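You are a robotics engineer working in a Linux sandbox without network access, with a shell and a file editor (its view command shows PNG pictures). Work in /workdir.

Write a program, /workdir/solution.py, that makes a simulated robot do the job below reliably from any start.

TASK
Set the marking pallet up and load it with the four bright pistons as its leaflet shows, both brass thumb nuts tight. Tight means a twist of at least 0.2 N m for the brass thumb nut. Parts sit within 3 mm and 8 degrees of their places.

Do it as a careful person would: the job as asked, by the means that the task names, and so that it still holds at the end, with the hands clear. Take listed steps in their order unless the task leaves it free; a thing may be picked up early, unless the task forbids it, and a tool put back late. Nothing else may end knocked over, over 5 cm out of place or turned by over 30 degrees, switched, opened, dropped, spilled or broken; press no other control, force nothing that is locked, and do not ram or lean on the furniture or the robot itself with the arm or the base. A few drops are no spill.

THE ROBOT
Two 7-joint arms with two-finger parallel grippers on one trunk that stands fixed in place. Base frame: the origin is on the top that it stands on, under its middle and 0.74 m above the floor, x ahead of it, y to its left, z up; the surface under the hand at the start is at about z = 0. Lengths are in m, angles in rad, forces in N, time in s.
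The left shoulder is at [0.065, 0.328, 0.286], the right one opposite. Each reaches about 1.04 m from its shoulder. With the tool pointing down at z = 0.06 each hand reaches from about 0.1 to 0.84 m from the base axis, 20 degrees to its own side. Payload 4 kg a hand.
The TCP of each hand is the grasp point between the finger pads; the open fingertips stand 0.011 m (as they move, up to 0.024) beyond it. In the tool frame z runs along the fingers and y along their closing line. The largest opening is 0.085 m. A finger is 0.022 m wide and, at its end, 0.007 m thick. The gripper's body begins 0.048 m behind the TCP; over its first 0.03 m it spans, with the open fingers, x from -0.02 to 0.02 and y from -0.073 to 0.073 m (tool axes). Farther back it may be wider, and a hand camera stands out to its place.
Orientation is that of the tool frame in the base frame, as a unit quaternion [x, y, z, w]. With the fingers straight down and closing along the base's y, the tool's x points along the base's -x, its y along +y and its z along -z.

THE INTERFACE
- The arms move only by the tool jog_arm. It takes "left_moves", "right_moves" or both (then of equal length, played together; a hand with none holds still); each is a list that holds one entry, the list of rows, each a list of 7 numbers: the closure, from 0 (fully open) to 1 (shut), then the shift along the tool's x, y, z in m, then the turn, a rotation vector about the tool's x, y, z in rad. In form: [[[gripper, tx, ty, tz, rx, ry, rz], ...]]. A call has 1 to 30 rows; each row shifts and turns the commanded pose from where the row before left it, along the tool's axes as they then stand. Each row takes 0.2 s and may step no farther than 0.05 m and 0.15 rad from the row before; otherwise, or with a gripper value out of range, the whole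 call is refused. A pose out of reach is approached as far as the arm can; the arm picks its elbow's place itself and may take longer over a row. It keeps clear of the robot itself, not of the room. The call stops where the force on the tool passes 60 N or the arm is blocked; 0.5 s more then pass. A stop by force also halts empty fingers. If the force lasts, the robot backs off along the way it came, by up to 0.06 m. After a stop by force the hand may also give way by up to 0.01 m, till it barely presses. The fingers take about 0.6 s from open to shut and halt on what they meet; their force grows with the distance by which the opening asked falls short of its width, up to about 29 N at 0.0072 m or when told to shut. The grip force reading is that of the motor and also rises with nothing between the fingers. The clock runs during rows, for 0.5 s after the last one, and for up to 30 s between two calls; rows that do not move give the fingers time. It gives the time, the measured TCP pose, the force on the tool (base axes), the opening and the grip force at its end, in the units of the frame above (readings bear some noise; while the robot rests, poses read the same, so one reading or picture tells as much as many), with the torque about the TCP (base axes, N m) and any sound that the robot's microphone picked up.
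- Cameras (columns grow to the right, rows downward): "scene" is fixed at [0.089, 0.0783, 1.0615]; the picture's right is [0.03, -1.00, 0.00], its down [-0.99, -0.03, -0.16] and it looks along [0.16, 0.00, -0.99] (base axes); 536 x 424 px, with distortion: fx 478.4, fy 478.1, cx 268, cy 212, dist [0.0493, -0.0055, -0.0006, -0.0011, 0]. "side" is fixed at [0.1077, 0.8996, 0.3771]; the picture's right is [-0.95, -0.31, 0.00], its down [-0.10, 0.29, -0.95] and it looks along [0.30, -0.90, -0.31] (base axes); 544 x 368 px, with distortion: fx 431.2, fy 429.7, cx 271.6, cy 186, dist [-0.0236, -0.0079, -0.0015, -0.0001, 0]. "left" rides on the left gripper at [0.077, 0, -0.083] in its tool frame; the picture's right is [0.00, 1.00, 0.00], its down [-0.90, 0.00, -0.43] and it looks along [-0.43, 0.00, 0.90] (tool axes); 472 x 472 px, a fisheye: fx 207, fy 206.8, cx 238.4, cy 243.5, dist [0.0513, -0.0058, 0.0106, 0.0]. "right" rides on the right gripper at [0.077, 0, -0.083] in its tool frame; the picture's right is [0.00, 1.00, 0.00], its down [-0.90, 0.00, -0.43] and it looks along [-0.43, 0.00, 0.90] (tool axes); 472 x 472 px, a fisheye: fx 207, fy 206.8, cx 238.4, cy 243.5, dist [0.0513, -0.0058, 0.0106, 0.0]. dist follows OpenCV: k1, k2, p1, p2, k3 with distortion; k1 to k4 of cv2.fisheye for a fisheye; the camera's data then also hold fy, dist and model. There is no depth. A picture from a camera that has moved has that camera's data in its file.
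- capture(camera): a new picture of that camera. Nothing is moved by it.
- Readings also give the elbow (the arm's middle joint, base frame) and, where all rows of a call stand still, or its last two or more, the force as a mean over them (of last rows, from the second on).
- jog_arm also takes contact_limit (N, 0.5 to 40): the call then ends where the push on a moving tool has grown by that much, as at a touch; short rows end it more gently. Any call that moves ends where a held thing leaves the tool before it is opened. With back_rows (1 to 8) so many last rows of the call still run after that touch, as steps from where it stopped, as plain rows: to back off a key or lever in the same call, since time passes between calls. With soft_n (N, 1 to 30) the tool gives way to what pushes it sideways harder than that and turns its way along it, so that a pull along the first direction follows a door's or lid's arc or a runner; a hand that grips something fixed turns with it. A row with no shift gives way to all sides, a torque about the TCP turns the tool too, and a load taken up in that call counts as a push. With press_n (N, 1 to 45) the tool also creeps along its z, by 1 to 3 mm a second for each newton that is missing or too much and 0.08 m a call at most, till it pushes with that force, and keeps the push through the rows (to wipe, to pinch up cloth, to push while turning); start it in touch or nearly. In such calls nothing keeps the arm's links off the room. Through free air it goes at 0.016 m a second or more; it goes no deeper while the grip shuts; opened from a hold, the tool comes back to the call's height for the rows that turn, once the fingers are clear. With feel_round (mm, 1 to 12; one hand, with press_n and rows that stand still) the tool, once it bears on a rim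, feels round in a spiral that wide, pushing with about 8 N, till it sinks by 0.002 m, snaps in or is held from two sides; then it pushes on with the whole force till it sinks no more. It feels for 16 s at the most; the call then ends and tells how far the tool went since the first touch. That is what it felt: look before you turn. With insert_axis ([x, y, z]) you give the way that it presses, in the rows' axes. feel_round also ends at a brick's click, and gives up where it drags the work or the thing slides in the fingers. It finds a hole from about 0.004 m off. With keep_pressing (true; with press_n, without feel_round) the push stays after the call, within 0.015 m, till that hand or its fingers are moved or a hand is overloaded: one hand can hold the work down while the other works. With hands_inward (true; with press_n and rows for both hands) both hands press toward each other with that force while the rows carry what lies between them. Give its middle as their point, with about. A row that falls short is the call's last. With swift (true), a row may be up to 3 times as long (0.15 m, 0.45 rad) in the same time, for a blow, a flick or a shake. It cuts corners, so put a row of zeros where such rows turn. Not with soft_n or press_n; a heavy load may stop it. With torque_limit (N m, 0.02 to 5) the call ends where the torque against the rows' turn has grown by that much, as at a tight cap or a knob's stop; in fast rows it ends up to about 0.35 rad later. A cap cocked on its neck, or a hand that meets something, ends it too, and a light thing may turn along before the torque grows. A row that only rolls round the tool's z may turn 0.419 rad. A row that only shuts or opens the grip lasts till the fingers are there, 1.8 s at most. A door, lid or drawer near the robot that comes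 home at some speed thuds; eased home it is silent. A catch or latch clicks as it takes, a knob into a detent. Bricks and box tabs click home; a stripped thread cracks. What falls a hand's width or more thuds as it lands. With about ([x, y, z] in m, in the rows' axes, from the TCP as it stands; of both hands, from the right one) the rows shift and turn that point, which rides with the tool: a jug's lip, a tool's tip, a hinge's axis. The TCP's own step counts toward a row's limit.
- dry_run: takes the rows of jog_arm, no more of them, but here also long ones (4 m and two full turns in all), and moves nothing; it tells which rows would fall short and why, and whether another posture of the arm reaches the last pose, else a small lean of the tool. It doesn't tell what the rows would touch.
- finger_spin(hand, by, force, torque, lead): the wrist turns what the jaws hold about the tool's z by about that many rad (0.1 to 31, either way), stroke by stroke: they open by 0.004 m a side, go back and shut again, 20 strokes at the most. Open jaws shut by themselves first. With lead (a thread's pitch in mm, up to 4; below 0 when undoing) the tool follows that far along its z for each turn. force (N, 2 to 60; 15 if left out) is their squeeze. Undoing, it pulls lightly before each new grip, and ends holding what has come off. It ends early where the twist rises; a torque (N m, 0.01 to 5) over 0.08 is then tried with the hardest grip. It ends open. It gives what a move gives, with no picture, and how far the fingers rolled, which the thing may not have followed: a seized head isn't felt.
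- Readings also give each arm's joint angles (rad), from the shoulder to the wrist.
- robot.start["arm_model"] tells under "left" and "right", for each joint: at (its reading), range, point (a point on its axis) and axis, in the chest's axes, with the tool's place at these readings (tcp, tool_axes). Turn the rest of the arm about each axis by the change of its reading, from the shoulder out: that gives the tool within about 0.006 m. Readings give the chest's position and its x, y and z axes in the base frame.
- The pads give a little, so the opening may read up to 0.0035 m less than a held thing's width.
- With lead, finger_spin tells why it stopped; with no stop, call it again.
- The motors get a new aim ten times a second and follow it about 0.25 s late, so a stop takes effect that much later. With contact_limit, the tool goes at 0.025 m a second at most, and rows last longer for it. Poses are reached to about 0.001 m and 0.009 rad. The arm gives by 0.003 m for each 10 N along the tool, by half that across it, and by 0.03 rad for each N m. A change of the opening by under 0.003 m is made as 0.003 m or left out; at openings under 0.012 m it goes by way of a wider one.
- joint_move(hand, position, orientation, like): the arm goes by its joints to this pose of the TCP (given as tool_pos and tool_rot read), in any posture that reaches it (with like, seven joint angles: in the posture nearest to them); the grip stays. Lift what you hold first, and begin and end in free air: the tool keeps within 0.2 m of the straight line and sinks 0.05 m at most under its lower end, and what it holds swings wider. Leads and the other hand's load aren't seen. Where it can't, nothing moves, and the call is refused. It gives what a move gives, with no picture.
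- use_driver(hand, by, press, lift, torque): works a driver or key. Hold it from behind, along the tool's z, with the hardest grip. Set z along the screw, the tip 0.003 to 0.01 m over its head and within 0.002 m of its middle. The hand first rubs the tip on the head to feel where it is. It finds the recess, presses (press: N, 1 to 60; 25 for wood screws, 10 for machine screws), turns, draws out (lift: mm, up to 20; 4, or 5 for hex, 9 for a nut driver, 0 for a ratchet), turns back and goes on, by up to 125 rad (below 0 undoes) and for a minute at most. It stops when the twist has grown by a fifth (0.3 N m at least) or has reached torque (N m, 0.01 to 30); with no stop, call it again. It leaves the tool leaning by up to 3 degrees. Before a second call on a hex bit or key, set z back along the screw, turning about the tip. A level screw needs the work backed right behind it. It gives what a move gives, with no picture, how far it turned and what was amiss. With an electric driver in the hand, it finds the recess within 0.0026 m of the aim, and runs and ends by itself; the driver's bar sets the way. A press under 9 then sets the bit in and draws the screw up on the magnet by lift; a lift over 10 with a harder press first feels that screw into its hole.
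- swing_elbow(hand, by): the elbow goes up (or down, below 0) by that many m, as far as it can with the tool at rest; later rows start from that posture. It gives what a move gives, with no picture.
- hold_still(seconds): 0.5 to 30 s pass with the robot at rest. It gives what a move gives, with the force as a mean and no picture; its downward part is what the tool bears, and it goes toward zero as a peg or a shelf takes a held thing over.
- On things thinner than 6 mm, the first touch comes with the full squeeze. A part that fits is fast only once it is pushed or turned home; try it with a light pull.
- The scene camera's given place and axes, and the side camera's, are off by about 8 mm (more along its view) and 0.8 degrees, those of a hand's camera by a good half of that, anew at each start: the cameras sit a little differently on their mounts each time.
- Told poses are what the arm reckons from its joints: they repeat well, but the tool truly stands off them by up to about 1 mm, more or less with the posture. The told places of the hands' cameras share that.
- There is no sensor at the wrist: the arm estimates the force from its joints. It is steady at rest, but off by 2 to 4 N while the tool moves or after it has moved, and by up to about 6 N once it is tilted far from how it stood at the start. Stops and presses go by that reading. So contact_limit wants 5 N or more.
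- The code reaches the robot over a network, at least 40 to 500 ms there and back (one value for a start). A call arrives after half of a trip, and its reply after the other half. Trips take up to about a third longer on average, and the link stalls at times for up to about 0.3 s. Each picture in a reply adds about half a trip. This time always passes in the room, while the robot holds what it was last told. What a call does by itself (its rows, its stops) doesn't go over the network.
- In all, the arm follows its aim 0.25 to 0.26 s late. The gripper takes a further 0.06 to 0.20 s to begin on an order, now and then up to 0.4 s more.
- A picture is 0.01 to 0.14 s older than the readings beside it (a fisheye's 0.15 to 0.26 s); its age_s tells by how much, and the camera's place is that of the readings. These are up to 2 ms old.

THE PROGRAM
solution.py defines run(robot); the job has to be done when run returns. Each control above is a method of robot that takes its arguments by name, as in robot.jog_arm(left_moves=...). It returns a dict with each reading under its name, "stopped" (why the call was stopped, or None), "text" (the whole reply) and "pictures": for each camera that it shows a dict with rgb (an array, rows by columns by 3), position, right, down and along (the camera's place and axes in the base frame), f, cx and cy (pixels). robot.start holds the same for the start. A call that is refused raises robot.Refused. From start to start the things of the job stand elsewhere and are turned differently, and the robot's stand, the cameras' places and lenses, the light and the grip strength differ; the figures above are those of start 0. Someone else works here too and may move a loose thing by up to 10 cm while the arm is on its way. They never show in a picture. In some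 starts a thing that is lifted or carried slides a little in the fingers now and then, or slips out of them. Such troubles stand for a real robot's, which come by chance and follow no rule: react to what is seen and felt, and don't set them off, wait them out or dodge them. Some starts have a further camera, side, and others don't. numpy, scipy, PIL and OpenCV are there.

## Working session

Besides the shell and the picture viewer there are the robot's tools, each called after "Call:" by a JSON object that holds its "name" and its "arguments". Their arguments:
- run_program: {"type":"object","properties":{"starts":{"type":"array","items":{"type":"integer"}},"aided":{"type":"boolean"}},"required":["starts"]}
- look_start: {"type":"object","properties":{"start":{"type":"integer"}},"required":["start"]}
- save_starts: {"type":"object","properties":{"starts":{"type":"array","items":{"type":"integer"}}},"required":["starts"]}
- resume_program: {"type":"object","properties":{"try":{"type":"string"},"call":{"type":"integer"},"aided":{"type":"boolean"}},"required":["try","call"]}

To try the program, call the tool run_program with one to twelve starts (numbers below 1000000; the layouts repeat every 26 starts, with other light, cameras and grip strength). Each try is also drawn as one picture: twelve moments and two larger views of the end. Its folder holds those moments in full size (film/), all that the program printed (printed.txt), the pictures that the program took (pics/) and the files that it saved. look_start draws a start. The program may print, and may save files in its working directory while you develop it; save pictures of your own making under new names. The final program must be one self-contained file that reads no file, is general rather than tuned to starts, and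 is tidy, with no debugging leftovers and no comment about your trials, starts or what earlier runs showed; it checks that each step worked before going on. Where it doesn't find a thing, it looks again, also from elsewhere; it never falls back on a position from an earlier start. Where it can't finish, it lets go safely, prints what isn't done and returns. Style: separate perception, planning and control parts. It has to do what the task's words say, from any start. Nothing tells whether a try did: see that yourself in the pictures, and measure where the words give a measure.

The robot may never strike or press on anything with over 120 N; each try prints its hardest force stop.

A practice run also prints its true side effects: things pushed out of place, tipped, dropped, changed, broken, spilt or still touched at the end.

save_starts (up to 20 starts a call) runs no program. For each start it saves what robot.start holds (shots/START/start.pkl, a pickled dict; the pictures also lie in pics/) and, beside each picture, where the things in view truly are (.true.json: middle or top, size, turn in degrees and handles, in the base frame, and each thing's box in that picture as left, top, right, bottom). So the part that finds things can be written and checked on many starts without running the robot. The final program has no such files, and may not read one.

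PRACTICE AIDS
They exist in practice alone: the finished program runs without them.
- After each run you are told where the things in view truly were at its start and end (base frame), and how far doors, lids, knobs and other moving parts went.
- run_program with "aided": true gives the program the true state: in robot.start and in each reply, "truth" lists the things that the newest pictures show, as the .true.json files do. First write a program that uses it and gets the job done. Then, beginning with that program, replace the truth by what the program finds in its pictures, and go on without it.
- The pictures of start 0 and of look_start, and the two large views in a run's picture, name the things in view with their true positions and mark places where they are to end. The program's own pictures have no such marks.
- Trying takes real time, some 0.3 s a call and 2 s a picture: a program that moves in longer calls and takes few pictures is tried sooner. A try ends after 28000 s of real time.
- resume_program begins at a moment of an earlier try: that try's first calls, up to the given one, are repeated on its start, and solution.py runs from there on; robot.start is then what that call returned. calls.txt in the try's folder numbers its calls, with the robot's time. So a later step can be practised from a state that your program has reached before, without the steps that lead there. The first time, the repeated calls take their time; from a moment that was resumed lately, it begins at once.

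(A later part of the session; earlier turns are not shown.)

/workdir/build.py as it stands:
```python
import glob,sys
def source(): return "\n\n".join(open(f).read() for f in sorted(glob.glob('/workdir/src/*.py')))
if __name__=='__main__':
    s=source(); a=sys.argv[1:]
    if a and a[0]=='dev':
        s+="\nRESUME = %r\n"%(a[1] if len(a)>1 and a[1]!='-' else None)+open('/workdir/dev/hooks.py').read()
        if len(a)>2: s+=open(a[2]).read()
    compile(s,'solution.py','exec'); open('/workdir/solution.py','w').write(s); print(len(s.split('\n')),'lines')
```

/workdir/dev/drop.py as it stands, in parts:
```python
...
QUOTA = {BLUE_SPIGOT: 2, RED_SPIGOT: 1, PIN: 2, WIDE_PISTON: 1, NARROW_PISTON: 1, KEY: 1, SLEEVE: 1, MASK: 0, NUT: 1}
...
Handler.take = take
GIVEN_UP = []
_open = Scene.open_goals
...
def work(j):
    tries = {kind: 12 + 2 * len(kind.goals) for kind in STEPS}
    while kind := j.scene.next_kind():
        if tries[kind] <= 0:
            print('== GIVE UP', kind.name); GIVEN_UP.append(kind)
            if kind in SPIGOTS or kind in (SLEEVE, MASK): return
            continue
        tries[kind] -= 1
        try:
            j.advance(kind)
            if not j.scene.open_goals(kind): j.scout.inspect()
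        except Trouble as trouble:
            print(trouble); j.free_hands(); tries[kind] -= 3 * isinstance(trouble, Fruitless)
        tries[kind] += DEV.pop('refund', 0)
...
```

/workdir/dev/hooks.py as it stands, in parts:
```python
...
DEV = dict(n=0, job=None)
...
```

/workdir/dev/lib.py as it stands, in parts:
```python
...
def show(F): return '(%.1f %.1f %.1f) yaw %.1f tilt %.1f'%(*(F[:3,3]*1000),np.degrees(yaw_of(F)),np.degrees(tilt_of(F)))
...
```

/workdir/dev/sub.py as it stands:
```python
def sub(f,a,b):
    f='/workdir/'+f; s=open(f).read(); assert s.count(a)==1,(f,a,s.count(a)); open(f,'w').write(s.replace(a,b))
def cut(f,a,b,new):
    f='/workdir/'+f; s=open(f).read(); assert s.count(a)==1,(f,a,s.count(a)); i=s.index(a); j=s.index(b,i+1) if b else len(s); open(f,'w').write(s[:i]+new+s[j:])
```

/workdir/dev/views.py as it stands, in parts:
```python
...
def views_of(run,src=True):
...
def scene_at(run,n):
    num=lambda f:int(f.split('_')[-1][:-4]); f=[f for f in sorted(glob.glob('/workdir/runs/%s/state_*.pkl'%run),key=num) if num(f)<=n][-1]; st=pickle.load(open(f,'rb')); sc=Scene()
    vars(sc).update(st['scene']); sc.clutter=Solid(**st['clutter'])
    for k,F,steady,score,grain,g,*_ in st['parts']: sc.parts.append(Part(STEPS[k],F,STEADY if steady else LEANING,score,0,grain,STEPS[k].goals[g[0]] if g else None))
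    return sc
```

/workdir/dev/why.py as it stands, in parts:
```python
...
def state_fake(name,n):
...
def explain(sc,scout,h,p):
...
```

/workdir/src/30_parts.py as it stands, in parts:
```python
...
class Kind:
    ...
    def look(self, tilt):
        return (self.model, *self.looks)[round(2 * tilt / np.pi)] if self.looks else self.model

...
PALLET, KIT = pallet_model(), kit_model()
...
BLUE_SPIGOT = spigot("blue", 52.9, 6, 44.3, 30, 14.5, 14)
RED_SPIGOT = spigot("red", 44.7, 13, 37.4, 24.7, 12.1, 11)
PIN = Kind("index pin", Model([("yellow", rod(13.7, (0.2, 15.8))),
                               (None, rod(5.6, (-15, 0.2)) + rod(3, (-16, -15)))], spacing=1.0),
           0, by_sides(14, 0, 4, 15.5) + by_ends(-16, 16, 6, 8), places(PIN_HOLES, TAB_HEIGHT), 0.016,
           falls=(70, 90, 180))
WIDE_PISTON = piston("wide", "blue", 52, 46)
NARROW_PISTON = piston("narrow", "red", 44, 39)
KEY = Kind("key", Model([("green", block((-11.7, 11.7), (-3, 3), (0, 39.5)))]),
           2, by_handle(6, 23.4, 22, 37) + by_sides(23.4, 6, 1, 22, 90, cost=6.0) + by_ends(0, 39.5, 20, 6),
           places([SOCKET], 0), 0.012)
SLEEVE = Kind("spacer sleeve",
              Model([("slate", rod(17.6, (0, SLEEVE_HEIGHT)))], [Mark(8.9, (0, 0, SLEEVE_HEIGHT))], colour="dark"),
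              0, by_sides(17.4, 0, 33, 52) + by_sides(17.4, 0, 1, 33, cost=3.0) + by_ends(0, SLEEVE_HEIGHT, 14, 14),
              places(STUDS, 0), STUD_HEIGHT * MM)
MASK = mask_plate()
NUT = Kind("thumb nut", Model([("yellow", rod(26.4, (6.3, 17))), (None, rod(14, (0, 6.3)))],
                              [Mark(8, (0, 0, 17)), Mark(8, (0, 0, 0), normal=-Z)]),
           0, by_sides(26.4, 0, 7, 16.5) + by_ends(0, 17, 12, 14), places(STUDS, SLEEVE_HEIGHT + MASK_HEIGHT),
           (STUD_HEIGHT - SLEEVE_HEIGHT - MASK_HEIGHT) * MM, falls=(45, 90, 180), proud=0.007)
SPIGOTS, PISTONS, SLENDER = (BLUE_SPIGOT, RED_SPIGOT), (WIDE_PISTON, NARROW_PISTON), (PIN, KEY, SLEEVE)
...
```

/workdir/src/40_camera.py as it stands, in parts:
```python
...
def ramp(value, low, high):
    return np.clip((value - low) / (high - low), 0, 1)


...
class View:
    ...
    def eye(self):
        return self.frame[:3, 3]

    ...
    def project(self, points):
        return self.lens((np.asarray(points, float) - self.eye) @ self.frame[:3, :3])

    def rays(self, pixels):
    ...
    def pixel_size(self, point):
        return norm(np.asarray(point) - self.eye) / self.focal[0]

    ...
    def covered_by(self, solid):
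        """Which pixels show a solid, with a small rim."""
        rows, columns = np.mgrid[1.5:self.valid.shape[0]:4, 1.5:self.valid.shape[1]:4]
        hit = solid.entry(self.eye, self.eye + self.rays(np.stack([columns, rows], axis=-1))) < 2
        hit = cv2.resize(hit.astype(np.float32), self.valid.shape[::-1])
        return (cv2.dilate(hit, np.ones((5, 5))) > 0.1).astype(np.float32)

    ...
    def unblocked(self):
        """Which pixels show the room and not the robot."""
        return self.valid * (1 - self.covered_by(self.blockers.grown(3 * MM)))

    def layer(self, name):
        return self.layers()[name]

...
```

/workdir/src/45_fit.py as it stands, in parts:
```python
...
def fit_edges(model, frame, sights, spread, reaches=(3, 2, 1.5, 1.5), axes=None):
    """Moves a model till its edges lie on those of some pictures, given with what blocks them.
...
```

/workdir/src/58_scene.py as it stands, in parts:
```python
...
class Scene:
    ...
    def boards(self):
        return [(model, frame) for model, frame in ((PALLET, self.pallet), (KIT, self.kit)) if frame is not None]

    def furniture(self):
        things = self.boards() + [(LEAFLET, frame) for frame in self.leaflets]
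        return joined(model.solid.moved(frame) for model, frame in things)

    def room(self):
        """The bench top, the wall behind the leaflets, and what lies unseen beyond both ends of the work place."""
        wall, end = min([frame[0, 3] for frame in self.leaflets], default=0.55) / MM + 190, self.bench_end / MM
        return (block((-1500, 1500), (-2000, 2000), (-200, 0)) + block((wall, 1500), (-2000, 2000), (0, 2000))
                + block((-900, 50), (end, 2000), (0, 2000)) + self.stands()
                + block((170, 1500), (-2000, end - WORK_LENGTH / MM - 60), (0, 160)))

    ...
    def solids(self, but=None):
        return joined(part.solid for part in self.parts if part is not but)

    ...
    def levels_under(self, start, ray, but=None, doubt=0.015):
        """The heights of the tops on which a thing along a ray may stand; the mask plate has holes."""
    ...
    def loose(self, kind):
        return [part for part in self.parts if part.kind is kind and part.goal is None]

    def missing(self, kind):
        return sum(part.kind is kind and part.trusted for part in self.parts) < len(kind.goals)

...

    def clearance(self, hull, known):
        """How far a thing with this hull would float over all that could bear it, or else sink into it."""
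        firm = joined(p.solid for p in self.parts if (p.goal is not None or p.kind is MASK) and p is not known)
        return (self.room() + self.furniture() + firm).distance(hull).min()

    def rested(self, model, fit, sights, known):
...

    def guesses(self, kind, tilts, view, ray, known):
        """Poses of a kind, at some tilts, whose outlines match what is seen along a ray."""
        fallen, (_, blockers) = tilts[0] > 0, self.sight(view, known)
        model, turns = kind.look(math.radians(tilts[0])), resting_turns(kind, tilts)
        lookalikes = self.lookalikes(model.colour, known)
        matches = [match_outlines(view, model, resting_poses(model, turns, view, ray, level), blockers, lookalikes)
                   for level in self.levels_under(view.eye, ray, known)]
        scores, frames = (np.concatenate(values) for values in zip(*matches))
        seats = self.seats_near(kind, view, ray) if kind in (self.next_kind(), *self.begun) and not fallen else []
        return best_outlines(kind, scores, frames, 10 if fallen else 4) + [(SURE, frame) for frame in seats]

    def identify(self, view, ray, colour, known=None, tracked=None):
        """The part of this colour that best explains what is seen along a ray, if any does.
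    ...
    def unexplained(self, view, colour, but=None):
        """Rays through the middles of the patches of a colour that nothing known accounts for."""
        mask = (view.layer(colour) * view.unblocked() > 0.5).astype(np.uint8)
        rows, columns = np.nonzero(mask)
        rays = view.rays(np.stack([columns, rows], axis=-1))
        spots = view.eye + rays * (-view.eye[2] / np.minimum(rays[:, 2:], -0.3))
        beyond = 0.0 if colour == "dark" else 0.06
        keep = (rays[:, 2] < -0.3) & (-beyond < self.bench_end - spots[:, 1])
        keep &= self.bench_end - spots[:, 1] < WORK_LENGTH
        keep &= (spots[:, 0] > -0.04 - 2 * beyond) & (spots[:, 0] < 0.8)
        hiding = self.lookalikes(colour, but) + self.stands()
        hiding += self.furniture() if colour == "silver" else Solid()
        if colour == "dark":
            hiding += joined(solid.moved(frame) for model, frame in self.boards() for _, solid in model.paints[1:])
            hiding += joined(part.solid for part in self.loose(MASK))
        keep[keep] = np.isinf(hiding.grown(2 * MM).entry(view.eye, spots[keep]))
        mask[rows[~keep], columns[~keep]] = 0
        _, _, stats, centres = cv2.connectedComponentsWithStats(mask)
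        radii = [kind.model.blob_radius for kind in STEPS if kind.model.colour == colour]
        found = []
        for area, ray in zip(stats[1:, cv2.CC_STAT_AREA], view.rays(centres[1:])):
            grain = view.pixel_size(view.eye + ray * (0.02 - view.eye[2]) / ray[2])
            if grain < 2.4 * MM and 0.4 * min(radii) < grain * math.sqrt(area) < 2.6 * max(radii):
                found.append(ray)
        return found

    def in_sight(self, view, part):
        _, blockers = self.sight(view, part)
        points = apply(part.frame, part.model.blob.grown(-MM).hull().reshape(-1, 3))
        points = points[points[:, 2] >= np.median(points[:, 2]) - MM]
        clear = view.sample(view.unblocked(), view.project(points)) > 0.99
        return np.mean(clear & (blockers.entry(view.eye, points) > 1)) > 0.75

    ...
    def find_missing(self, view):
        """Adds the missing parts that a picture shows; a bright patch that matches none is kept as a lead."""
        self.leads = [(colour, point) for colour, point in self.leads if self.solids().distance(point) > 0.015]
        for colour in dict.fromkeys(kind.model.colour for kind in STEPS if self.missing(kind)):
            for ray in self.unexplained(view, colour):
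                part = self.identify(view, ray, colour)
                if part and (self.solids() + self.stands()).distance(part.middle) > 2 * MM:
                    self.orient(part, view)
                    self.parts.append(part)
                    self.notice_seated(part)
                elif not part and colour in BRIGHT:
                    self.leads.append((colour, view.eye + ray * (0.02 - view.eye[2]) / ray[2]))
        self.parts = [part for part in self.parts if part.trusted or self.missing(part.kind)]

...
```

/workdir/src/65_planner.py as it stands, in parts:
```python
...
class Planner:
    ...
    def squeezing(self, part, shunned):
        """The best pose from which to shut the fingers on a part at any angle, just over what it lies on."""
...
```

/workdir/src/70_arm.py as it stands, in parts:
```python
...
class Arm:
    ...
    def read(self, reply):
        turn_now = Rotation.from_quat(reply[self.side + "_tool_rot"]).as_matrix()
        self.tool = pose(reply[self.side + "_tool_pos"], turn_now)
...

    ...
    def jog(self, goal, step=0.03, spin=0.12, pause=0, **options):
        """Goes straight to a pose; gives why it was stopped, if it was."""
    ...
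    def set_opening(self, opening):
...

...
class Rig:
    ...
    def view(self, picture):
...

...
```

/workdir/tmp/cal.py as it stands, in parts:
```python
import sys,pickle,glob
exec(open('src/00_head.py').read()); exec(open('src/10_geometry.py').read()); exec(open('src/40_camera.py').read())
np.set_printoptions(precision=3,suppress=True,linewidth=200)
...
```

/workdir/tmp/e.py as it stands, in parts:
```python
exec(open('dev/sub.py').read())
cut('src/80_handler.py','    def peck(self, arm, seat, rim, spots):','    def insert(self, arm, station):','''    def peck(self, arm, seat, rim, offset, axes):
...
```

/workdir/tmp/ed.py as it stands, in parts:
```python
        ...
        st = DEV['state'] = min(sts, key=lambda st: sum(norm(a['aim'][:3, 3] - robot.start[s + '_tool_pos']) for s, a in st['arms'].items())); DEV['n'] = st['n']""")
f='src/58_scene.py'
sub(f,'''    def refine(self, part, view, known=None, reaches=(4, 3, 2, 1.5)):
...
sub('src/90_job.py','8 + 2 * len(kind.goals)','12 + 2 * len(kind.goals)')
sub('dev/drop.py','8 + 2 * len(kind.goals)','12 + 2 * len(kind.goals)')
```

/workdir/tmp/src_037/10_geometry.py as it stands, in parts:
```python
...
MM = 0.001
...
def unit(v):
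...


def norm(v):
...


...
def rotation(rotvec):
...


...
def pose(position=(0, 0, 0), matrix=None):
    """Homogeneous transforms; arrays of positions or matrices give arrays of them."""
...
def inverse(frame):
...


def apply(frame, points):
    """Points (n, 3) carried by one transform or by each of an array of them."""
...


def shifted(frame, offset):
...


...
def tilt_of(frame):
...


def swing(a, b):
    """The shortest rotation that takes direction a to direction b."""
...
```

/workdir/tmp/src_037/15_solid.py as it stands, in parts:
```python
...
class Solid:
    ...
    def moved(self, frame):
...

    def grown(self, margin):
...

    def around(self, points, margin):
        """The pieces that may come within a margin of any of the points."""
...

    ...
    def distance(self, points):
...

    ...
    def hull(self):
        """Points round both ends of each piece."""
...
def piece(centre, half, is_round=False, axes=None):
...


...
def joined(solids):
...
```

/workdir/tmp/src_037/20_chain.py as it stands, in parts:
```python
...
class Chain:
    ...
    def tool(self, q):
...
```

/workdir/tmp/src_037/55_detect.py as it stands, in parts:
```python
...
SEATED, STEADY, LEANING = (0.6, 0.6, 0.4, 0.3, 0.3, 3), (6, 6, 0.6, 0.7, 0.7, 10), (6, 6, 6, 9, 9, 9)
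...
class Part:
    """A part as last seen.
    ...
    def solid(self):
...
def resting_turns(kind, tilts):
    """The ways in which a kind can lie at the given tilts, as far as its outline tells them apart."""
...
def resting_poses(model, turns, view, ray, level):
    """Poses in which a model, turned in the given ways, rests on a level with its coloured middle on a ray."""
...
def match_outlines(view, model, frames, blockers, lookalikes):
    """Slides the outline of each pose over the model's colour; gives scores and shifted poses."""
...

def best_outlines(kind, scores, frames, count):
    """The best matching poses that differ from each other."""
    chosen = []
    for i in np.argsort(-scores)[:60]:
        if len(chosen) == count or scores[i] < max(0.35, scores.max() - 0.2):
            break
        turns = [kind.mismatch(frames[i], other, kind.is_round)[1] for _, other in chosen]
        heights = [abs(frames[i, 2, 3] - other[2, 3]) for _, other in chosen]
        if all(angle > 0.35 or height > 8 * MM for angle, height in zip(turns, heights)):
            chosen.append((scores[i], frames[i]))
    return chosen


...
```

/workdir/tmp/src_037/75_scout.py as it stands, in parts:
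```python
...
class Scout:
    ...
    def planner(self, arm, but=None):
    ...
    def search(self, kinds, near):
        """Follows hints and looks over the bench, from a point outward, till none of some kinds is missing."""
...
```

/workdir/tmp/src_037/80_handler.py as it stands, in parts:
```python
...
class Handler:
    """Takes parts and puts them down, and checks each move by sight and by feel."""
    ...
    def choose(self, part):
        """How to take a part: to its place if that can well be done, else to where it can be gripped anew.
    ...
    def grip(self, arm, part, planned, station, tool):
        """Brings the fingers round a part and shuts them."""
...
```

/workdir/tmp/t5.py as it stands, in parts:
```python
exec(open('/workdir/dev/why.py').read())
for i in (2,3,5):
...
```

```bash
cd /workdir; sed -n "462,500p" runs/038_start181/printed.txt | cut -c1-190; cat dev/pic.py | head -20
```

```text
  #281 l joint  [246.9 236.2 154.3] e F[-0.3  1.6  0.4] op 0.0 t 603 
  #282 l jog_a  [246.9 236.1 154.2] e[-0.   0.2 -0. ] F[-0.3  1.6  0.4] op 85.2 t 605 
  #283 capture
  #284 l joint  [338.7 220.5 158.2] e F[-1.6 -0.4  1.8] op 85.2 t 608 
  #285 l joint  [442.1 235.8 154.3] e F[-2.3 -0.2  1.7] op 85.2 t 610 
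  #286 l jog_a  [442.  236.  154.1] e[-0.1  0.1 -0.2] F[-2.3 -0.2  2. ] op 85.2 t 611 
  #287 capture
     pallet sup 0.84 n 628 d [0.2 0.1 0.3] r [0.1 0.1 0. ]
     pallet sup 0.86 n 632 d [ 0.2 -0.   0.1] r [ 0. -0. -0.]
  #288 l joint  [359.4 307.  137.3] e F[ 0.5 -0.2  1.7] op 85.2 t 616 
  #289 l jog_a  [359.7 306.9 137.3] e[0.1 0.1 0.3] F[ 0.5 -0.3  1.8] op 85.2 t 617 
  #290 capture
  #291 l joint  [266.9 432.1 187.5] e F[ 0.  -0.9  0.3] op 85.2 t 619 
  #292 l jog_a  [267.1 431.8 187.3] e[0.4 0.3 0.3] F[ 0.  -1.   0.4] op 85.2 t 620 
  #293 capture
  #294 l joint  [320.5 264.6 187. ] e F[-0.9  1.3  1.5] op 85.2 t 631 
  #295 l jog_a  [320.5 264.6 187. ] e[0.4 0.2 0. ] F[-0.8  1.3  1.5] op 85.2 t 632 
  #296 capture
  #297 l joint  [249.3 381.7 160.7] e F[-0.5 -0.8  0.2] op 85.2 t 644 
  #298 l jog_a  [249.3 381.7 160.7] e[ 0.7 -0.1  0. ] F[-0.5 -0.8  0.3] op 85.2 t 645 
  #299 capture
  #300 l joint  [135.  187.9 238.8] e F[0.1 0.7 0.2] op 85.2 t 663 
  #301 l jog_a  [135.  188.  238.8] e[ 0.5 -0.1 -0.1] F[0.2 0.7 0.2] op 85.2 t 663 
  #302 capture
  #303 l joint  [337.3 254.9 220.8] e F[-0.8 -1.4  0.4] op 85.2 t 670 
  #304 l joint  [430.1 515.8 186.7] e F[-0.8 -2.5  2.5] op 85.2 t 676 
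  #305 l jog_a  [430.2 515.6 186.8] e[ 0.1 -0.  -0.2] F[-0.7 -2.5  2.5] op 85.2 t 677 
  #306 capture
  #307 l joint  [490.4 154.6 186.9] e F[0.4 1.1 0.5] op 85.2 t 684 
  #308 l jog_a  [490.4 154.6 186.8] e[ 0.3  0.2 -0.2] F[0.6 1.1 0.5] op 85.2 t 685 
  #309 capture
     + narrow piston (215.1 -21.8 0.0) yaw 4.1 tilt 0.0 sc 0.55 gr 1.89 S bore -0.3
  #310 l joint  [154.8 441.4 123.4] e F[ 2.  -0.2  1. ] op 85.2 t 698 
  #311 l jog_a  [155.  441.4 123.4] e[ 0.3 -0.1 -0. ] F[ 1.9 -0.1  1.1] op 85.2 t 699 
  #312 capture
  #313 l joint  [263.7 298.7 138.6] e F[-1.6  0.9  0.1] op 85.2 t 706 
  #314 l joint  [194.4  94.5 186.5] e F[0.5 0.2 0.5] op 85.2 t 712 
  #315 l jog_a  [194.5  94.5 186.5] e[ 0.1  0.1 -0.5] F[0.5 0.2 0.4] op 85.2 t 713 
  #316 capture
"""python3 dev/pic.py run call1 call2 ... [--crop x0 y0 x1 y1] -> tmp/p.png"""
import sys; exec(open('/workdir/dev/replay.py').read())
a=sys.argv[1:]; box=None
if '--crop' in a: i=a.index('--crop'); box=[int(v) for v in a[i+1:i+5]]; a=a[:i]
d='/workdir/runs/'+a[0]; log=load_log(d); import re
off=0
m=re.search(r'#(\d+)',open(d+'/printed.txt').read()); off=int(m.group(1))-1
ims=[]
for n in a[1:]:
    name,kw,r=log[int(n)-off]; im=cv2.imread(PICS[list(r['pictures'].values())[0]['rgb']])
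    if box: im=im[box[1]:box[3],box[0]:box[2]]
    s=(1500//min(len(a)-1,3) if len(a)>2 else 900)/im.shape[1]; im=cv2.resize(im,None,fx=s,fy=s,interpolation=cv2.INTER_CUBIC)
    im=(255*(im/255.)**.75).astype(np.uint8); cv2.putText(im,n,(5,22),0,.7,(0,0,255),2); ims.append(im)
c=min(3,len(ims))
while len(ims)%c: ims.append(0*ims[0])
cv2.imwrite('/workdir/tmp/p.png',np.vstack([np.hstack(ims[i:i+c]) for i in range(0,len(ims),c)]))
```

```bash
cd /workdir; sed -n "443,461p" runs/038_start181/printed.txt | cut -c1-190; python3 dev/pic.py 038_start181 283 287 290 --crop 60 40 420 400
```

```text
== PICK narrow piston (176.2 366.2 -0.0) yaw -83.9 tilt 0.0 sc 1.13 gr 0.96 S bore 3.4 left cost 2.1 pitch 30 grip 0 goal 2.9s
  #269 l joint  [211.  409.5 126.9] e F[-1.2  0.9 -1. ] op 85.2 t 580 
  #270 l joint  [218.4 370.7 104. ] e F[-0.9  0.8  0.7] op 85.2 t 583 
  #271 l jog_a  [218.3 370.7 103.9] e[-0.2 -0.   0.2] F[-0.5  0.8  0.7] op 70.0 t 584 
  #272 capture
     focus narrow piston (176.1 366.3 -0.0) yaw -81.7 tilt 0.0 sc 1.07 gr 0.86 S bore 5.9 d [-0.2 -0.1 -0. ] r [-0.   0.   2.2]
  #273 l jog_a  [218.3 370.7 104. ] e[-0.1 -0.2  0.3] F[-0.5  0.7  0.7] op 70.0 t 585 
  #274 l jog_a {'contact_limit': 9} [183.1 367.   43. ] e[-0.5 -0.1 -0.1] F[ 0.4 -1.1  2.4] op 70.0 t 589 
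  #275 capture
     focus narrow piston (176.1 366.4 -0.0) yaw -83.0 tilt 0.0 sc 1.02 gr 0.57 S bore 8.6 d [-0.1 -0.   0. ] r [-0.   0.  -1.3]
  #276 l jog_a  [183.5 367.1  43.1] e[-0.1 -0.   0. ] F[ 0.1 -0.9  2.5] op 44.0 t 591 
  #277 l jog_a  [183.7 366.9 108.3] e[ 0.1 -0.2  0.2] F[-1.2 -0.6 -1.1] op 44.0 t 593 
== PUT (306.9 355.1 31.0) yaw -3.3 tilt 0.0 cost 0.9
  #278 l joint  [233.6 349.8 158.2] e F[-0.7 -0.6  0. ] op 44.0 t 595 
  #279 l joint  [305.2 361.2 162.7] e F[0.7 0.1 1.8] op 0.0 t 596 stopped: the held thing left the tool; the commanded pose is now the measured one
the narrow piston slipped out of the fingers
== STATE 279 narrow piston
== INSPECT
  #280 l joint  [249.1 293.8 150.5] e F[1.9 0.1 0.4] op 0.0 t 600 
```

View /workdir/tmp/p.png

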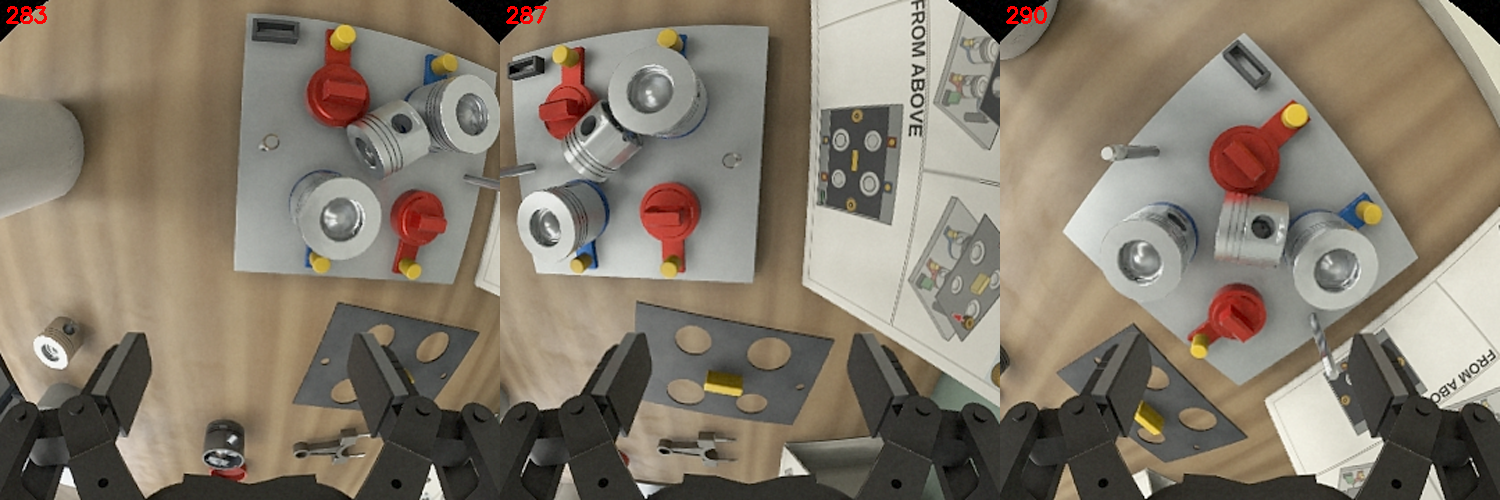

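```bash
cd /workdir; cat > tmp/rough.py <<'EOF'
exec(open('/workdir/dev/views.py').read())
run='038_start181'; V=views_of(run); sc=scene_at(run,279)
ims=[]
for n in (283,287,290,293,296,306):
    v=V[n]; rgb=v.layer('rgb'); light=np.log(cv2.GaussianBlur(rgb,(0,0),0.8).max(axis=2)+4)
    g=np.hypot(cv2.Sobel(light,cv2.CV_32F,1,0),cv2.Sobel(light,cv2.CV_32F,0,1))/8
    r=ramp(g,0.015,0.035)
    known=v.covered_by((sc.solids()+joined(s.moved(f) for m,f in sc.boards() for _,s in m.paints[1:])+KIT.bulk.moved(sc.kit)).grown(0.0005))
    c=cv2.morphologyEx(r*(1-known),cv2.MORPH_CLOSE,np.ones((7,7)))
    p=v.project(sc.pallet[:3,3] if n!=306 else sc.kit[:3,3]).astype(int); x0,y0=np.clip(p-130,0,212)
    o=np.stack([c*255,c*255,np.maximum(c*255,known*120)],-1)
    ims.append(np.vstack([v.bytes[y0:y0+260,x0:x0+260,::-1],o[y0:y0+260,x0:x0+260].astype(np.uint8)]))
cv2.imwrite('tmp/p.png',np.hstack(ims))
EOF
python3 tmp/rough.py 2>&1 | tail -3
```

```text
                                            ~~~~~~~~^^^^^^^^^
  File "<string>", line 21, in scene_at
IndexError: list index out of range
```

View /workdir/tmp/p.png

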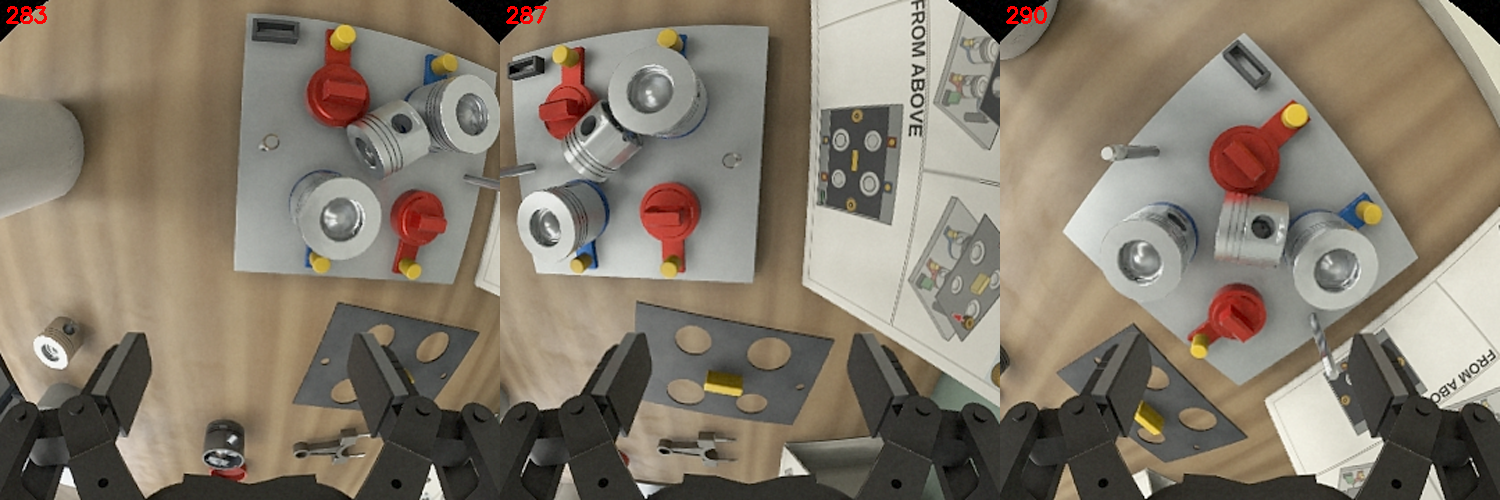

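```bash
cd /workdir; ls runs/038_start181/ | tr '\n' ' '; ls runs/038_start181/pics | wc -l
```

```text
calls.txt film film.png log_00.pkl log_01.pkl log_02.pkl log_03.pkl log_04.pkl pics printed.txt solution.py state_028.pkl state_049.pkl state_077.pkl state_098.pkl state_126.pkl state_148.pkl state_169.pkl state_192.pkl state_218.pkl state_238.pkl state_264.pkl state_279.pkl state_358.pkl state_436.pkl state_506.pkl state_564.pkl state_614.pkl state_668.pkl 400
```

```bash
cd /workdir; sed -i "s/run='038_start181'; V=views_of(run); sc=scene_at(run,279)/RUN='038_start181'; V=views_of(RUN); sc=scene_at(RUN,279)/" tmp/rough.py; python3 tmp/rough.py 2>&1 | tail -3
```

```text
(no output)
```

View /workdir/tmp/p.png

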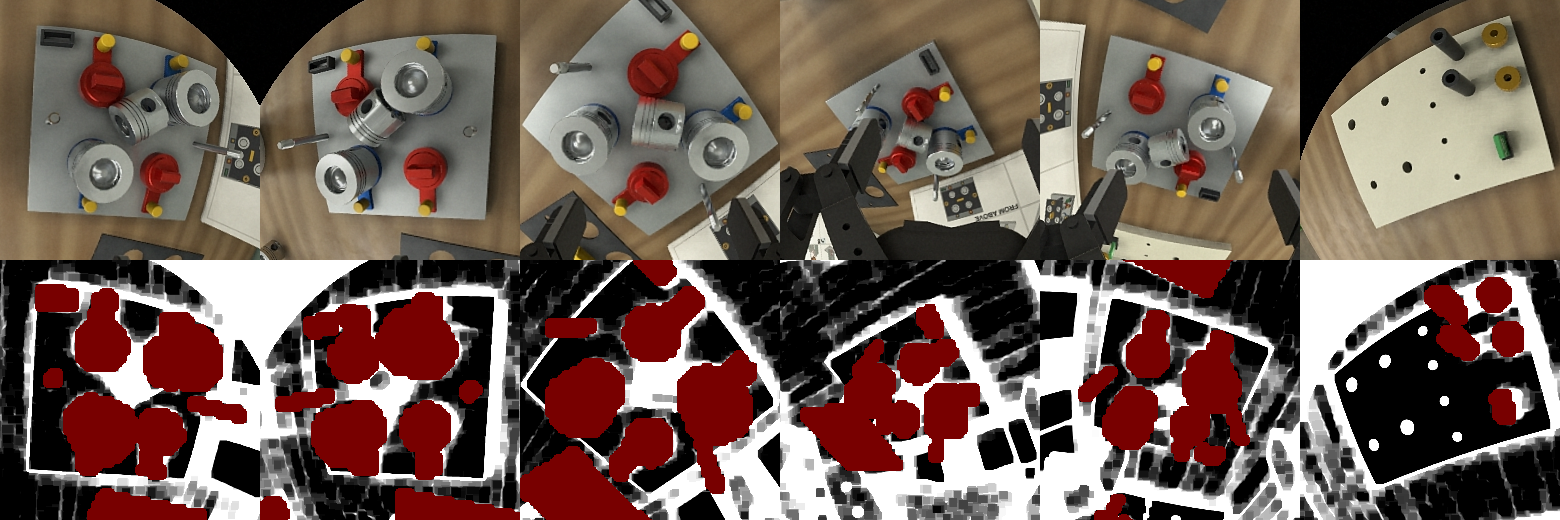

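```bash
cd /workdir; rm -rf tmp/src_038; cp -r src tmp/src_038
cat > tmp/edit.py <<'EOF'
exec(open('dev/sub.py').read())
sub('src/40_camera.py', '''    def layer(self, name):
''', '''    def roughness(self):
        """How much each pixel lies amid edges."""
        light = np.log(cv2.GaussianBlur(self.layer("rgb"), (0, 0), 0.8).max(axis=-1) + 4)
        slope = np.hypot(cv2.Sobel(light, cv2.CV_32F, 1, 0), cv2.Sobel(light, cv2.CV_32F, 0, 1)) / 8
        return cv2.morphologyEx(ramp(slope, 0.015, 0.035), cv2.MORPH_CLOSE, np.ones((7, 7)))

    def layer(self, name):
''')
sub('src/55_detect.py', '''def best_outlines(''', '''def match_edges(view, model, frames, blockers):
    """Draws each pose toward the edges in a picture; gives scores and the poses as drawn."""
    fits = [fit_edges(model, frame, [(view, blockers)], (5, 5, 2, 3, 3, 8), (5, 2.5)) for frame in frames]
    return np.array([fit.support for fit in fits]), np.array([fit.frame for fit in fits])


def best_outlines(''')
sub('src/58_scene.py', '''    def clearance(self, hull, known):
        """How far a thing with this hull would float over all that could bear it, or else sink into it."""
        firm = joined(p.solid for p in self.parts if (p.goal is not None or p.kind is MASK) and p is not known)
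        return (self.room() + self.furniture() + firm).distance(hull).min()
''', '''    def firm(self, but):
        """All that could bear a part."""
        parts = [part for part in self.parts if (part.goal is not None or part.kind is MASK) and part is not but]
        return self.room() + self.furniture() + joined(part.solid for part in parts)

    def clearance(self, hull, known):
        """How far a thing with this hull would float over all that could bear it, or else sink into it."""
        return self.firm(known).distance(hull).min()
''')
sub('src/58_scene.py', '''    def guesses(self, kind, tilts, view, ray, known):
''', '''    def board_along(self, view, ray):
        """The height of the board over which a ray passes, if it does."""
        heights = [frame[2, 3] for model, frame in self.boards()
                   if model.blob.moved(frame).distance(view.eye + ray * (0.04 - view.eye[2]) / ray[2]) < 0.023]
        return max(heights, default=None)

    def propped_poses(self, kind, tilt, view, ray, known):
        """Poses all round a ray in which a piston rests on a board, or higher where something props it up."""
        model, turns = kind.look(math.radians(tilt)), resting_turns(kind, (tilt,))
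        turns = turns if tilt % 90 == 0 else turns[::2]
        level, reach = self.board_along(view, ray), (0.04 - view.eye[2]) / ray[2]
        offsets = [(*offset, 0) for offset in itertools.product(range(-18, 19, 9), repeat=2) if norm(offset) < 21]
        frames = np.concatenate([resting_poses(kind.looks[0], turns, view, unit(reach * ray + offset), level)
                                 for offset in np.array(offsets) * MM @ swing(Z, ray).T])
        frames = np.array([shifted(frames, ray * lift * MM / ray[2]) for lift in range(0, 36, 7)])
        balls = kind.looks[0].solid.balls(0.01)
        points = apply(frames, np.vstack([model.hull[-32:], balls[:, :3]]))
        room = self.firm(known).around(points, 0.03).distance(points) - np.append(np.zeros(32), balls[:, 3])
        free = room.min(axis=-1) > -0.005
        return frames[free.argmax(axis=0), np.arange(free.shape[1])][free.any(axis=0)]

    def guesses(self, kind, tilts, view, ray, known):
''')
sub('src/58_scene.py', '''        matches = [match_outlines(view, model, resting_poses(model, turns, view, ray, level), blockers, lookalikes)
                   for level in self.levels_under(view.eye, ray, known)]
''', '''        matches = [match_outlines(view, model, resting_poses(model, turns, view, ray, level), blockers, lookalikes)
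                   for level in self.levels_under(view.eye, ray, known)]
        if kind in PISTONS and kind in self.upset and self.board_along(view, ray) is not None:
            frames = self.propped_poses(kind, tilts[0], view, ray, known)
            matches = [match_edges(view, model, frames, blockers)] if len(frames) else matches
''')
sub('src/58_scene.py', '''    def in_sight(self, view, part):
''', '''    def rough_patches(self, view):
        """Rays through the rough patches on the boards; only so does a piston show there."""
        tops = joined(model.blob.moved(frame) for model, frame in self.boards())
        fixed = joined(model.solid[-2:].moved(frame) + model.paints[1][1].moved(frame) for model, frame in self.boards()[:1])
        rough = view.roughness() * view.unblocked() * view.covered_by(tops)
        rough *= 1 - view.covered_by(fixed + self.solids())
        depth = cv2.distanceTransform((rough > 0.5).astype(np.uint8), cv2.DIST_L2, 3)
        rows, columns = np.nonzero((depth > 4) & (depth == ndimage.maximum_filter(depth, 61)))
        found = []
        for ray, radius in zip(view.rays(np.stack([columns, rows], axis=-1)), depth[rows, columns]):
            grain = view.pixel_size(view.eye + ray * (0.04 - view.eye[2]) / ray[2])
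            if grain < 1.4 * MM and radius * grain > 0.008 and all(ray @ other < 0.995 for other in found):
                found.append(ray)
        return found

    def in_sight(self, view, part):
''')
sub('src/58_scene.py', '''            for ray in self.unexplained(view, colour):
''', '''            dropped = colour == "silver" and any(kind in self.upset and self.missing(kind) for kind in PISTONS)
            for ray in self.unexplained(view, colour) + (self.rough_patches(view) if dropped else []):
''')
EOF
python3 tmp/edit.py
cat > tmp/t1.py <<'EOF'
exec(open('/workdir/dev/views.py').read())
import time
RUN='038_start181'; V=views_of(RUN)
for n in (283,287,290,293,296,299):
    sc=scene_at(RUN,279); sc.upset.add(NARROW_PISTON); v=V[n]; sc.views=[v]
    for ray in sc.rough_patches(v):
        t=time.time(); p=sc.identify(v,ray,'silver')
        print(n,((v.eye+ray*(0.04-v.eye[2])/ray[2])*1e3).round(), p and (p.kind.name,(p.middle*1e3).round(1),round(np.degrees(tilt_of(p.frame))),(p.frame[:3,2]).round(2),round(p.score,2),p.spread is STEADY),'%.1fs'%(time.time()-t))
EOF
python3 tmp/t1.py 2>&1 | tail -20
```

```text
283 [332. 317.  40.] ('narrow piston', array([340.9, 327.2,  39.4]), 90, array([-0.83, -0.55, -0.  ]), np.float64(0.97), True) 3.9s
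287 [309. 319.  40.] None 4.7s
287 [356. 311.  40.] ('narrow piston', array([347.5, 331.2,  41.7]), 93, array([-0.84, -0.54, -0.05]), np.float64(0.53), True) 3.9s
290 [343. 521.  40.] None 0.3s
290 [339. 323.  40.] ('narrow piston', array([340.2, 327. ,  39.6]), 90, array([-0.83, -0.55,  0.01]), np.float64(0.92), True) 4.6s
293 [205. 602.  40.] None 5.2s
293 [268. 601.  40.] None 5.1s
296 [343. 311.  40.] ('narrow piston', array([340.8, 327.9,  38.6]), 90, array([-0.84, -0.55,  0.01]), np.float64(0.9), True) 4.7s
299 [193. 526.  40.] None 0.2s
299 [223. 526.  40.] None 0.0s
```

```bash
cd /workdir; cat > tmp/edit.py <<'EOF'
exec(open('dev/sub.py').read())
sub('src/58_scene.py', '''        tops = joined(model.blob.moved(frame) for model, frame in self.boards())
        fixed = joined(model.solid[-2:].moved(frame) + model.paints[1][1].moved(frame) for model, frame in self.boards()[:1])
        rough = view.roughness() * view.unblocked() * view.covered_by(tops)
        rough *= 1 - view.covered_by(fixed + self.solids())
''', '''        tops = joined(piece(0 * Z, (*model.blob.half[0, :2] - 0.008, MM)).moved(frame) for model, frame in self.boards())
        rough = view.roughness() * view.unblocked() * view.covered_by(tops)
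        rough *= 1 - view.covered_by(self.sockets_and_studs() + self.solids())
''')
sub('src/58_scene.py', '''            hiding += joined(solid.moved(frame) for model, frame in self.boards() for _, solid in model.paints[1:])
            hiding += joined(part.solid for part in self.loose(MASK))
''', '''            hiding += self.sockets_and_studs() + joined(part.solid for part in self.loose(MASK))
''')
sub('src/58_scene.py', '''    def room(self):
''', '''    def sockets_and_studs(self):
        return joined(solid.moved(frame) for model, frame in self.boards() for _, solid in model.paints[1:])

    def room(self):
''')
EOF
python3 tmp/edit.py; python3 tmp/t1.py 2>&1 | tail; awk 'length>120{print FILENAME": "FNR": "length}' src/*.py
cat > tmp/t2.py <<'EOF'
exec(open('/workdir/dev/why.py').read())
import time
sc,scout,h=state_fake('038_start181',279)
a=unit(np.array([-.83,-.55,0])); R=swing(Z,a); p=Part(NARROW_PISTON,pose(np.array([.3409,.3272,.0398])-R@NARROW_PISTON.looks[0].middle,R),STEADY,.95,0,1e-3); sc.parts.append(p)
t=time.time(); w=h.choose(p); print(time.time()-t, w and (w[0].side,w[1].cost,p.kind.grips.index(w[1].grip),np.degrees(tilt_of(w[1].tool)),np.degrees(tilt_of(w[1].target.frames[0]))))
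explain(sc,scout,h,p)
s=scout.planner(scout.arm,p).squeezing(p,[]); print(s and (s.cost,s.grip.width))
EOF
python3 tmp/t2.py 2>&1 | tail
```

```text
283 [332. 317.  40.] ('narrow piston', array([340.9, 327.2,  39.4]), 90, array([-0.83, -0.55, -0.  ]), np.float64(0.97), True) 4.2s
287 [309. 319.  40.] None 4.6s
287 [356. 311.  40.] ('narrow piston', array([347.5, 331.2,  41.7]), 93, array([-0.84, -0.54, -0.05]), np.float64(0.53), True) 4.1s
290 [339. 323.  40.] ('narrow piston', array([340.2, 327. ,  39.6]), 90, array([-0.83, -0.55,  0.01]), np.float64(0.92), True) 4.4s
293 [205. 602.  40.] None 5.4s
293 [268. 601.  40.] None 5.1s
296 [343. 311.  40.] ('narrow piston', array([340.8, 327.9,  38.6]), 90, array([-0.84, -0.55,  0.01]), np.float64(0.9), True) 4.5s
src/58_scene.py: 318: 121
16.61408019065857 ('left', np.float64(14.795577651756194), 1, np.float64(138.59037789072912), np.float64(0.0))
   l0:room 3.4 cost 2.2 | l1:room 7.2 cost 1.3 | l2:room -7.2 cost inf | l3:room -6.3 cost inf | r0:room 3.4 cost 2.2 | r1:room 7.2 cost 1.3 | r2:room -7.2 cost inf | r3:room -6.3 cost inf |
   spots [array([410., 480.]), array([250., 140.]), array([580.,  60.]), array([310., 490.])] targets 2
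(np.float64(2.3772235052440083), 0.056)
```

```bash
cd /workdir; python3 - <<'EOF'
exec(open('dev/sub.py').read())
sub('src/58_scene.py', '''        tops = joined(piece(0 * Z, (*model.blob.half[0, :2] - 0.008, MM)).moved(frame) for model, frame in self.boards())
''', '''        tops = joined(piece(0 * Z, (*model.blob.half[0, :2] - 0.008, MM)).moved(frame)
                      for model, frame in self.boards())
''')
EOF
cat > tmp/sl.py <<'EOF'
import glob,re,numpy as np
for d in sorted(glob.glob('/workdir/runs/0[23]*')):
    n=int(d.split('/')[-1][:3])
    try: L=open(d+'/printed.txt').read().split('\n')
    except: continue
    if n<22 or any('== DROP' in l for l in L): continue
    pal=None
    for i,l in enumerate(L):
        m=re.search(r'pallet \(([-\d.]+) ([-\d.]+)',l)
        if m and 'mount' in l: pal=np.array(m.groups(),float)
        if 'slipped out' in l and pal is not None:
            j=max(k for k in range(i) if L[k].startswith('  #') and '[' in L[k]); k=max(k for k in range(i) if L[k].startswith('== PICK'))
            js=[x for x in range(k,i) if 'left the tool' in L[x]]; j=js[0] if js else j
            p=np.array(re.search(r'\[ *([-\d.]+) +([-\d.]+) +([-\d.]+) *\]',L[j]).groups(),float); s=np.array(re.search(r'\(([-\d.]+) ([-\d.]+)',L[k]).groups(),float)
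            print(d.split('/')[-1].ljust(13),l[4:-27].ljust(14),L[j].split()[2],'from pick %4.0f  to pallet %4.0f  z %3.0f'%(np.hypot(*(p[:2]-s)),np.hypot(*(p[:2]-pal)),p[2]), 'OK' if any('both nuts are tight' in x for x in L) else 'FAIL')
EOF
python3 tmp/sl.py
```

```text
022_start13   blue spigot    joint from pick   13  to pallet  190  z 170 OK
022_start13   spacer sleeve  joint from pick   51  to pallet  227  z 175 OK
023_start2    blue spigot    joint from pick   26  to pallet  183  z 168 OK
023_start5    blue spigot    joint from pick   40  to pallet  349  z 214 OK
023_start9    index pin      jog_a from pick    2  to pallet  244  z 164 FAIL
023_start9    spacer sleeve  joint from pick   15  to pallet  309  z 176 FAIL
029_start60   narrow piston  jog_a from pick    2  to pallet  205  z 111 FAIL
030_start62   red spigot     jog_a from pick   10  to pallet  379  z 112 OK
030_start62   mask plate     jog_a from pick    1  to pallet  284  z  95 OK
034_start100  blue spigot    jog_a from pick    6  to pallet  352  z 135 FAIL
034_start75   spacer sleeve  joint from pick  145  to pallet  179  z 170 OK
034_start82   index pin      joint from pick  280  to pallet  126  z 164 OK
034_start82   index pin      joint from pick   15  to pallet  358  z 144 OK
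034_start82   wide piston    joint from pick   92  to pallet  343  z 172 OK
037_start135  index pin      joint from pick  253  to pallet  197  z 143 OK
037_start155  mask plate     jog_a from pick    0  to pallet  237  z  88 OK
038_start162  wide piston    jog_a from pick    7  to pallet  207  z  98 OK
038_start169  wide piston    jog_a from pick    7  to pallet  322  z 114 OK
038_start170  blue spigot    joint from pick   14  to pallet  181  z 125 OK
038_start175  narrow piston  jog_a from pick    4  to pallet  318  z 109 OK
038_start175  thumb nut      joint from pick  123  to pallet  192  z 120 OK
038_start181  narrow piston  joint from pick  129  to pallet   62  z 163 FAIL
```

```bash
cd /workdir; python3 - <<'EOF'
s=open('dev/drop.py').read()
a=s.index("QUOTA ="); b=s.index("GIVEN_UP = []")
new='''QUOTA = {BLUE_SPIGOT: 0, RED_SPIGOT: 1, PIN: 1, WIDE_PISTON: 1, NARROW_PISTON: 2, KEY: 1, SLEEVE: 1, MASK: 0, NUT: 1}
_take, _measure = Handler.take, Handler.measure_hold
def take(h, part, arm, station):
    if 'rng' not in DEV: DEV['rng'] = np.random.default_rng(int(abs(h.scene.pallet[0, 3]) * 1e7) + DEV.get('seed', 0))
    kind = part.kind
    fresh = not part.fallen and DEV.get('just') is not kind and station.target.goal is not None
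    DEV['from'] = part.middle
    _take(h, part, arm, station)
    if station.target.goal is not None: DEV['just'] = None
    DEV['due'] = bool(QUOTA[kind] and fresh)
def measure(h, arm):
    if DEV.pop('due', False):
        rng, kind = DEV['rng'], arm.kind
        QUOTA[kind] -= 1; DEV['just'] = kind
        way = unit((DEV['from'] - arm.tool[:3, 3]) * [1, 1, 0]) * rng.uniform(0.01, 0.06) + rng.normal(0, 0.012, 3) * [1, 1, 0]
        arm.jog(shifted(arm.aim, way) @ pose(matrix=rotation(rng.normal(0, 0.06, 3))), contact_limit=12)
        print('== DROP', kind.name, show(arm.tool @ arm.hold), 'on pallet', (apply(inverse(h.scene.pallet), arm.tool[:3, 3]) * 1000).round())
        arm.set_opening(arm.opening + 0.006); arm.set_opening(0)
        DEV['refund'] = 1
    return _measure(h, arm)
Handler.take, Handler.measure_hold = take, measure
'''
t=s[:a]+new+s[b:]
t=t.replace("except Trouble as trouble","except Exception as trouble").replace("12 + 2 *","10 + 2 *")
open('dev/drop2.py','w').write(t)
EOF
python3 build.py dev - dev/drop2.py; python3 -c "import solution"
```

```text
3275 lines
```

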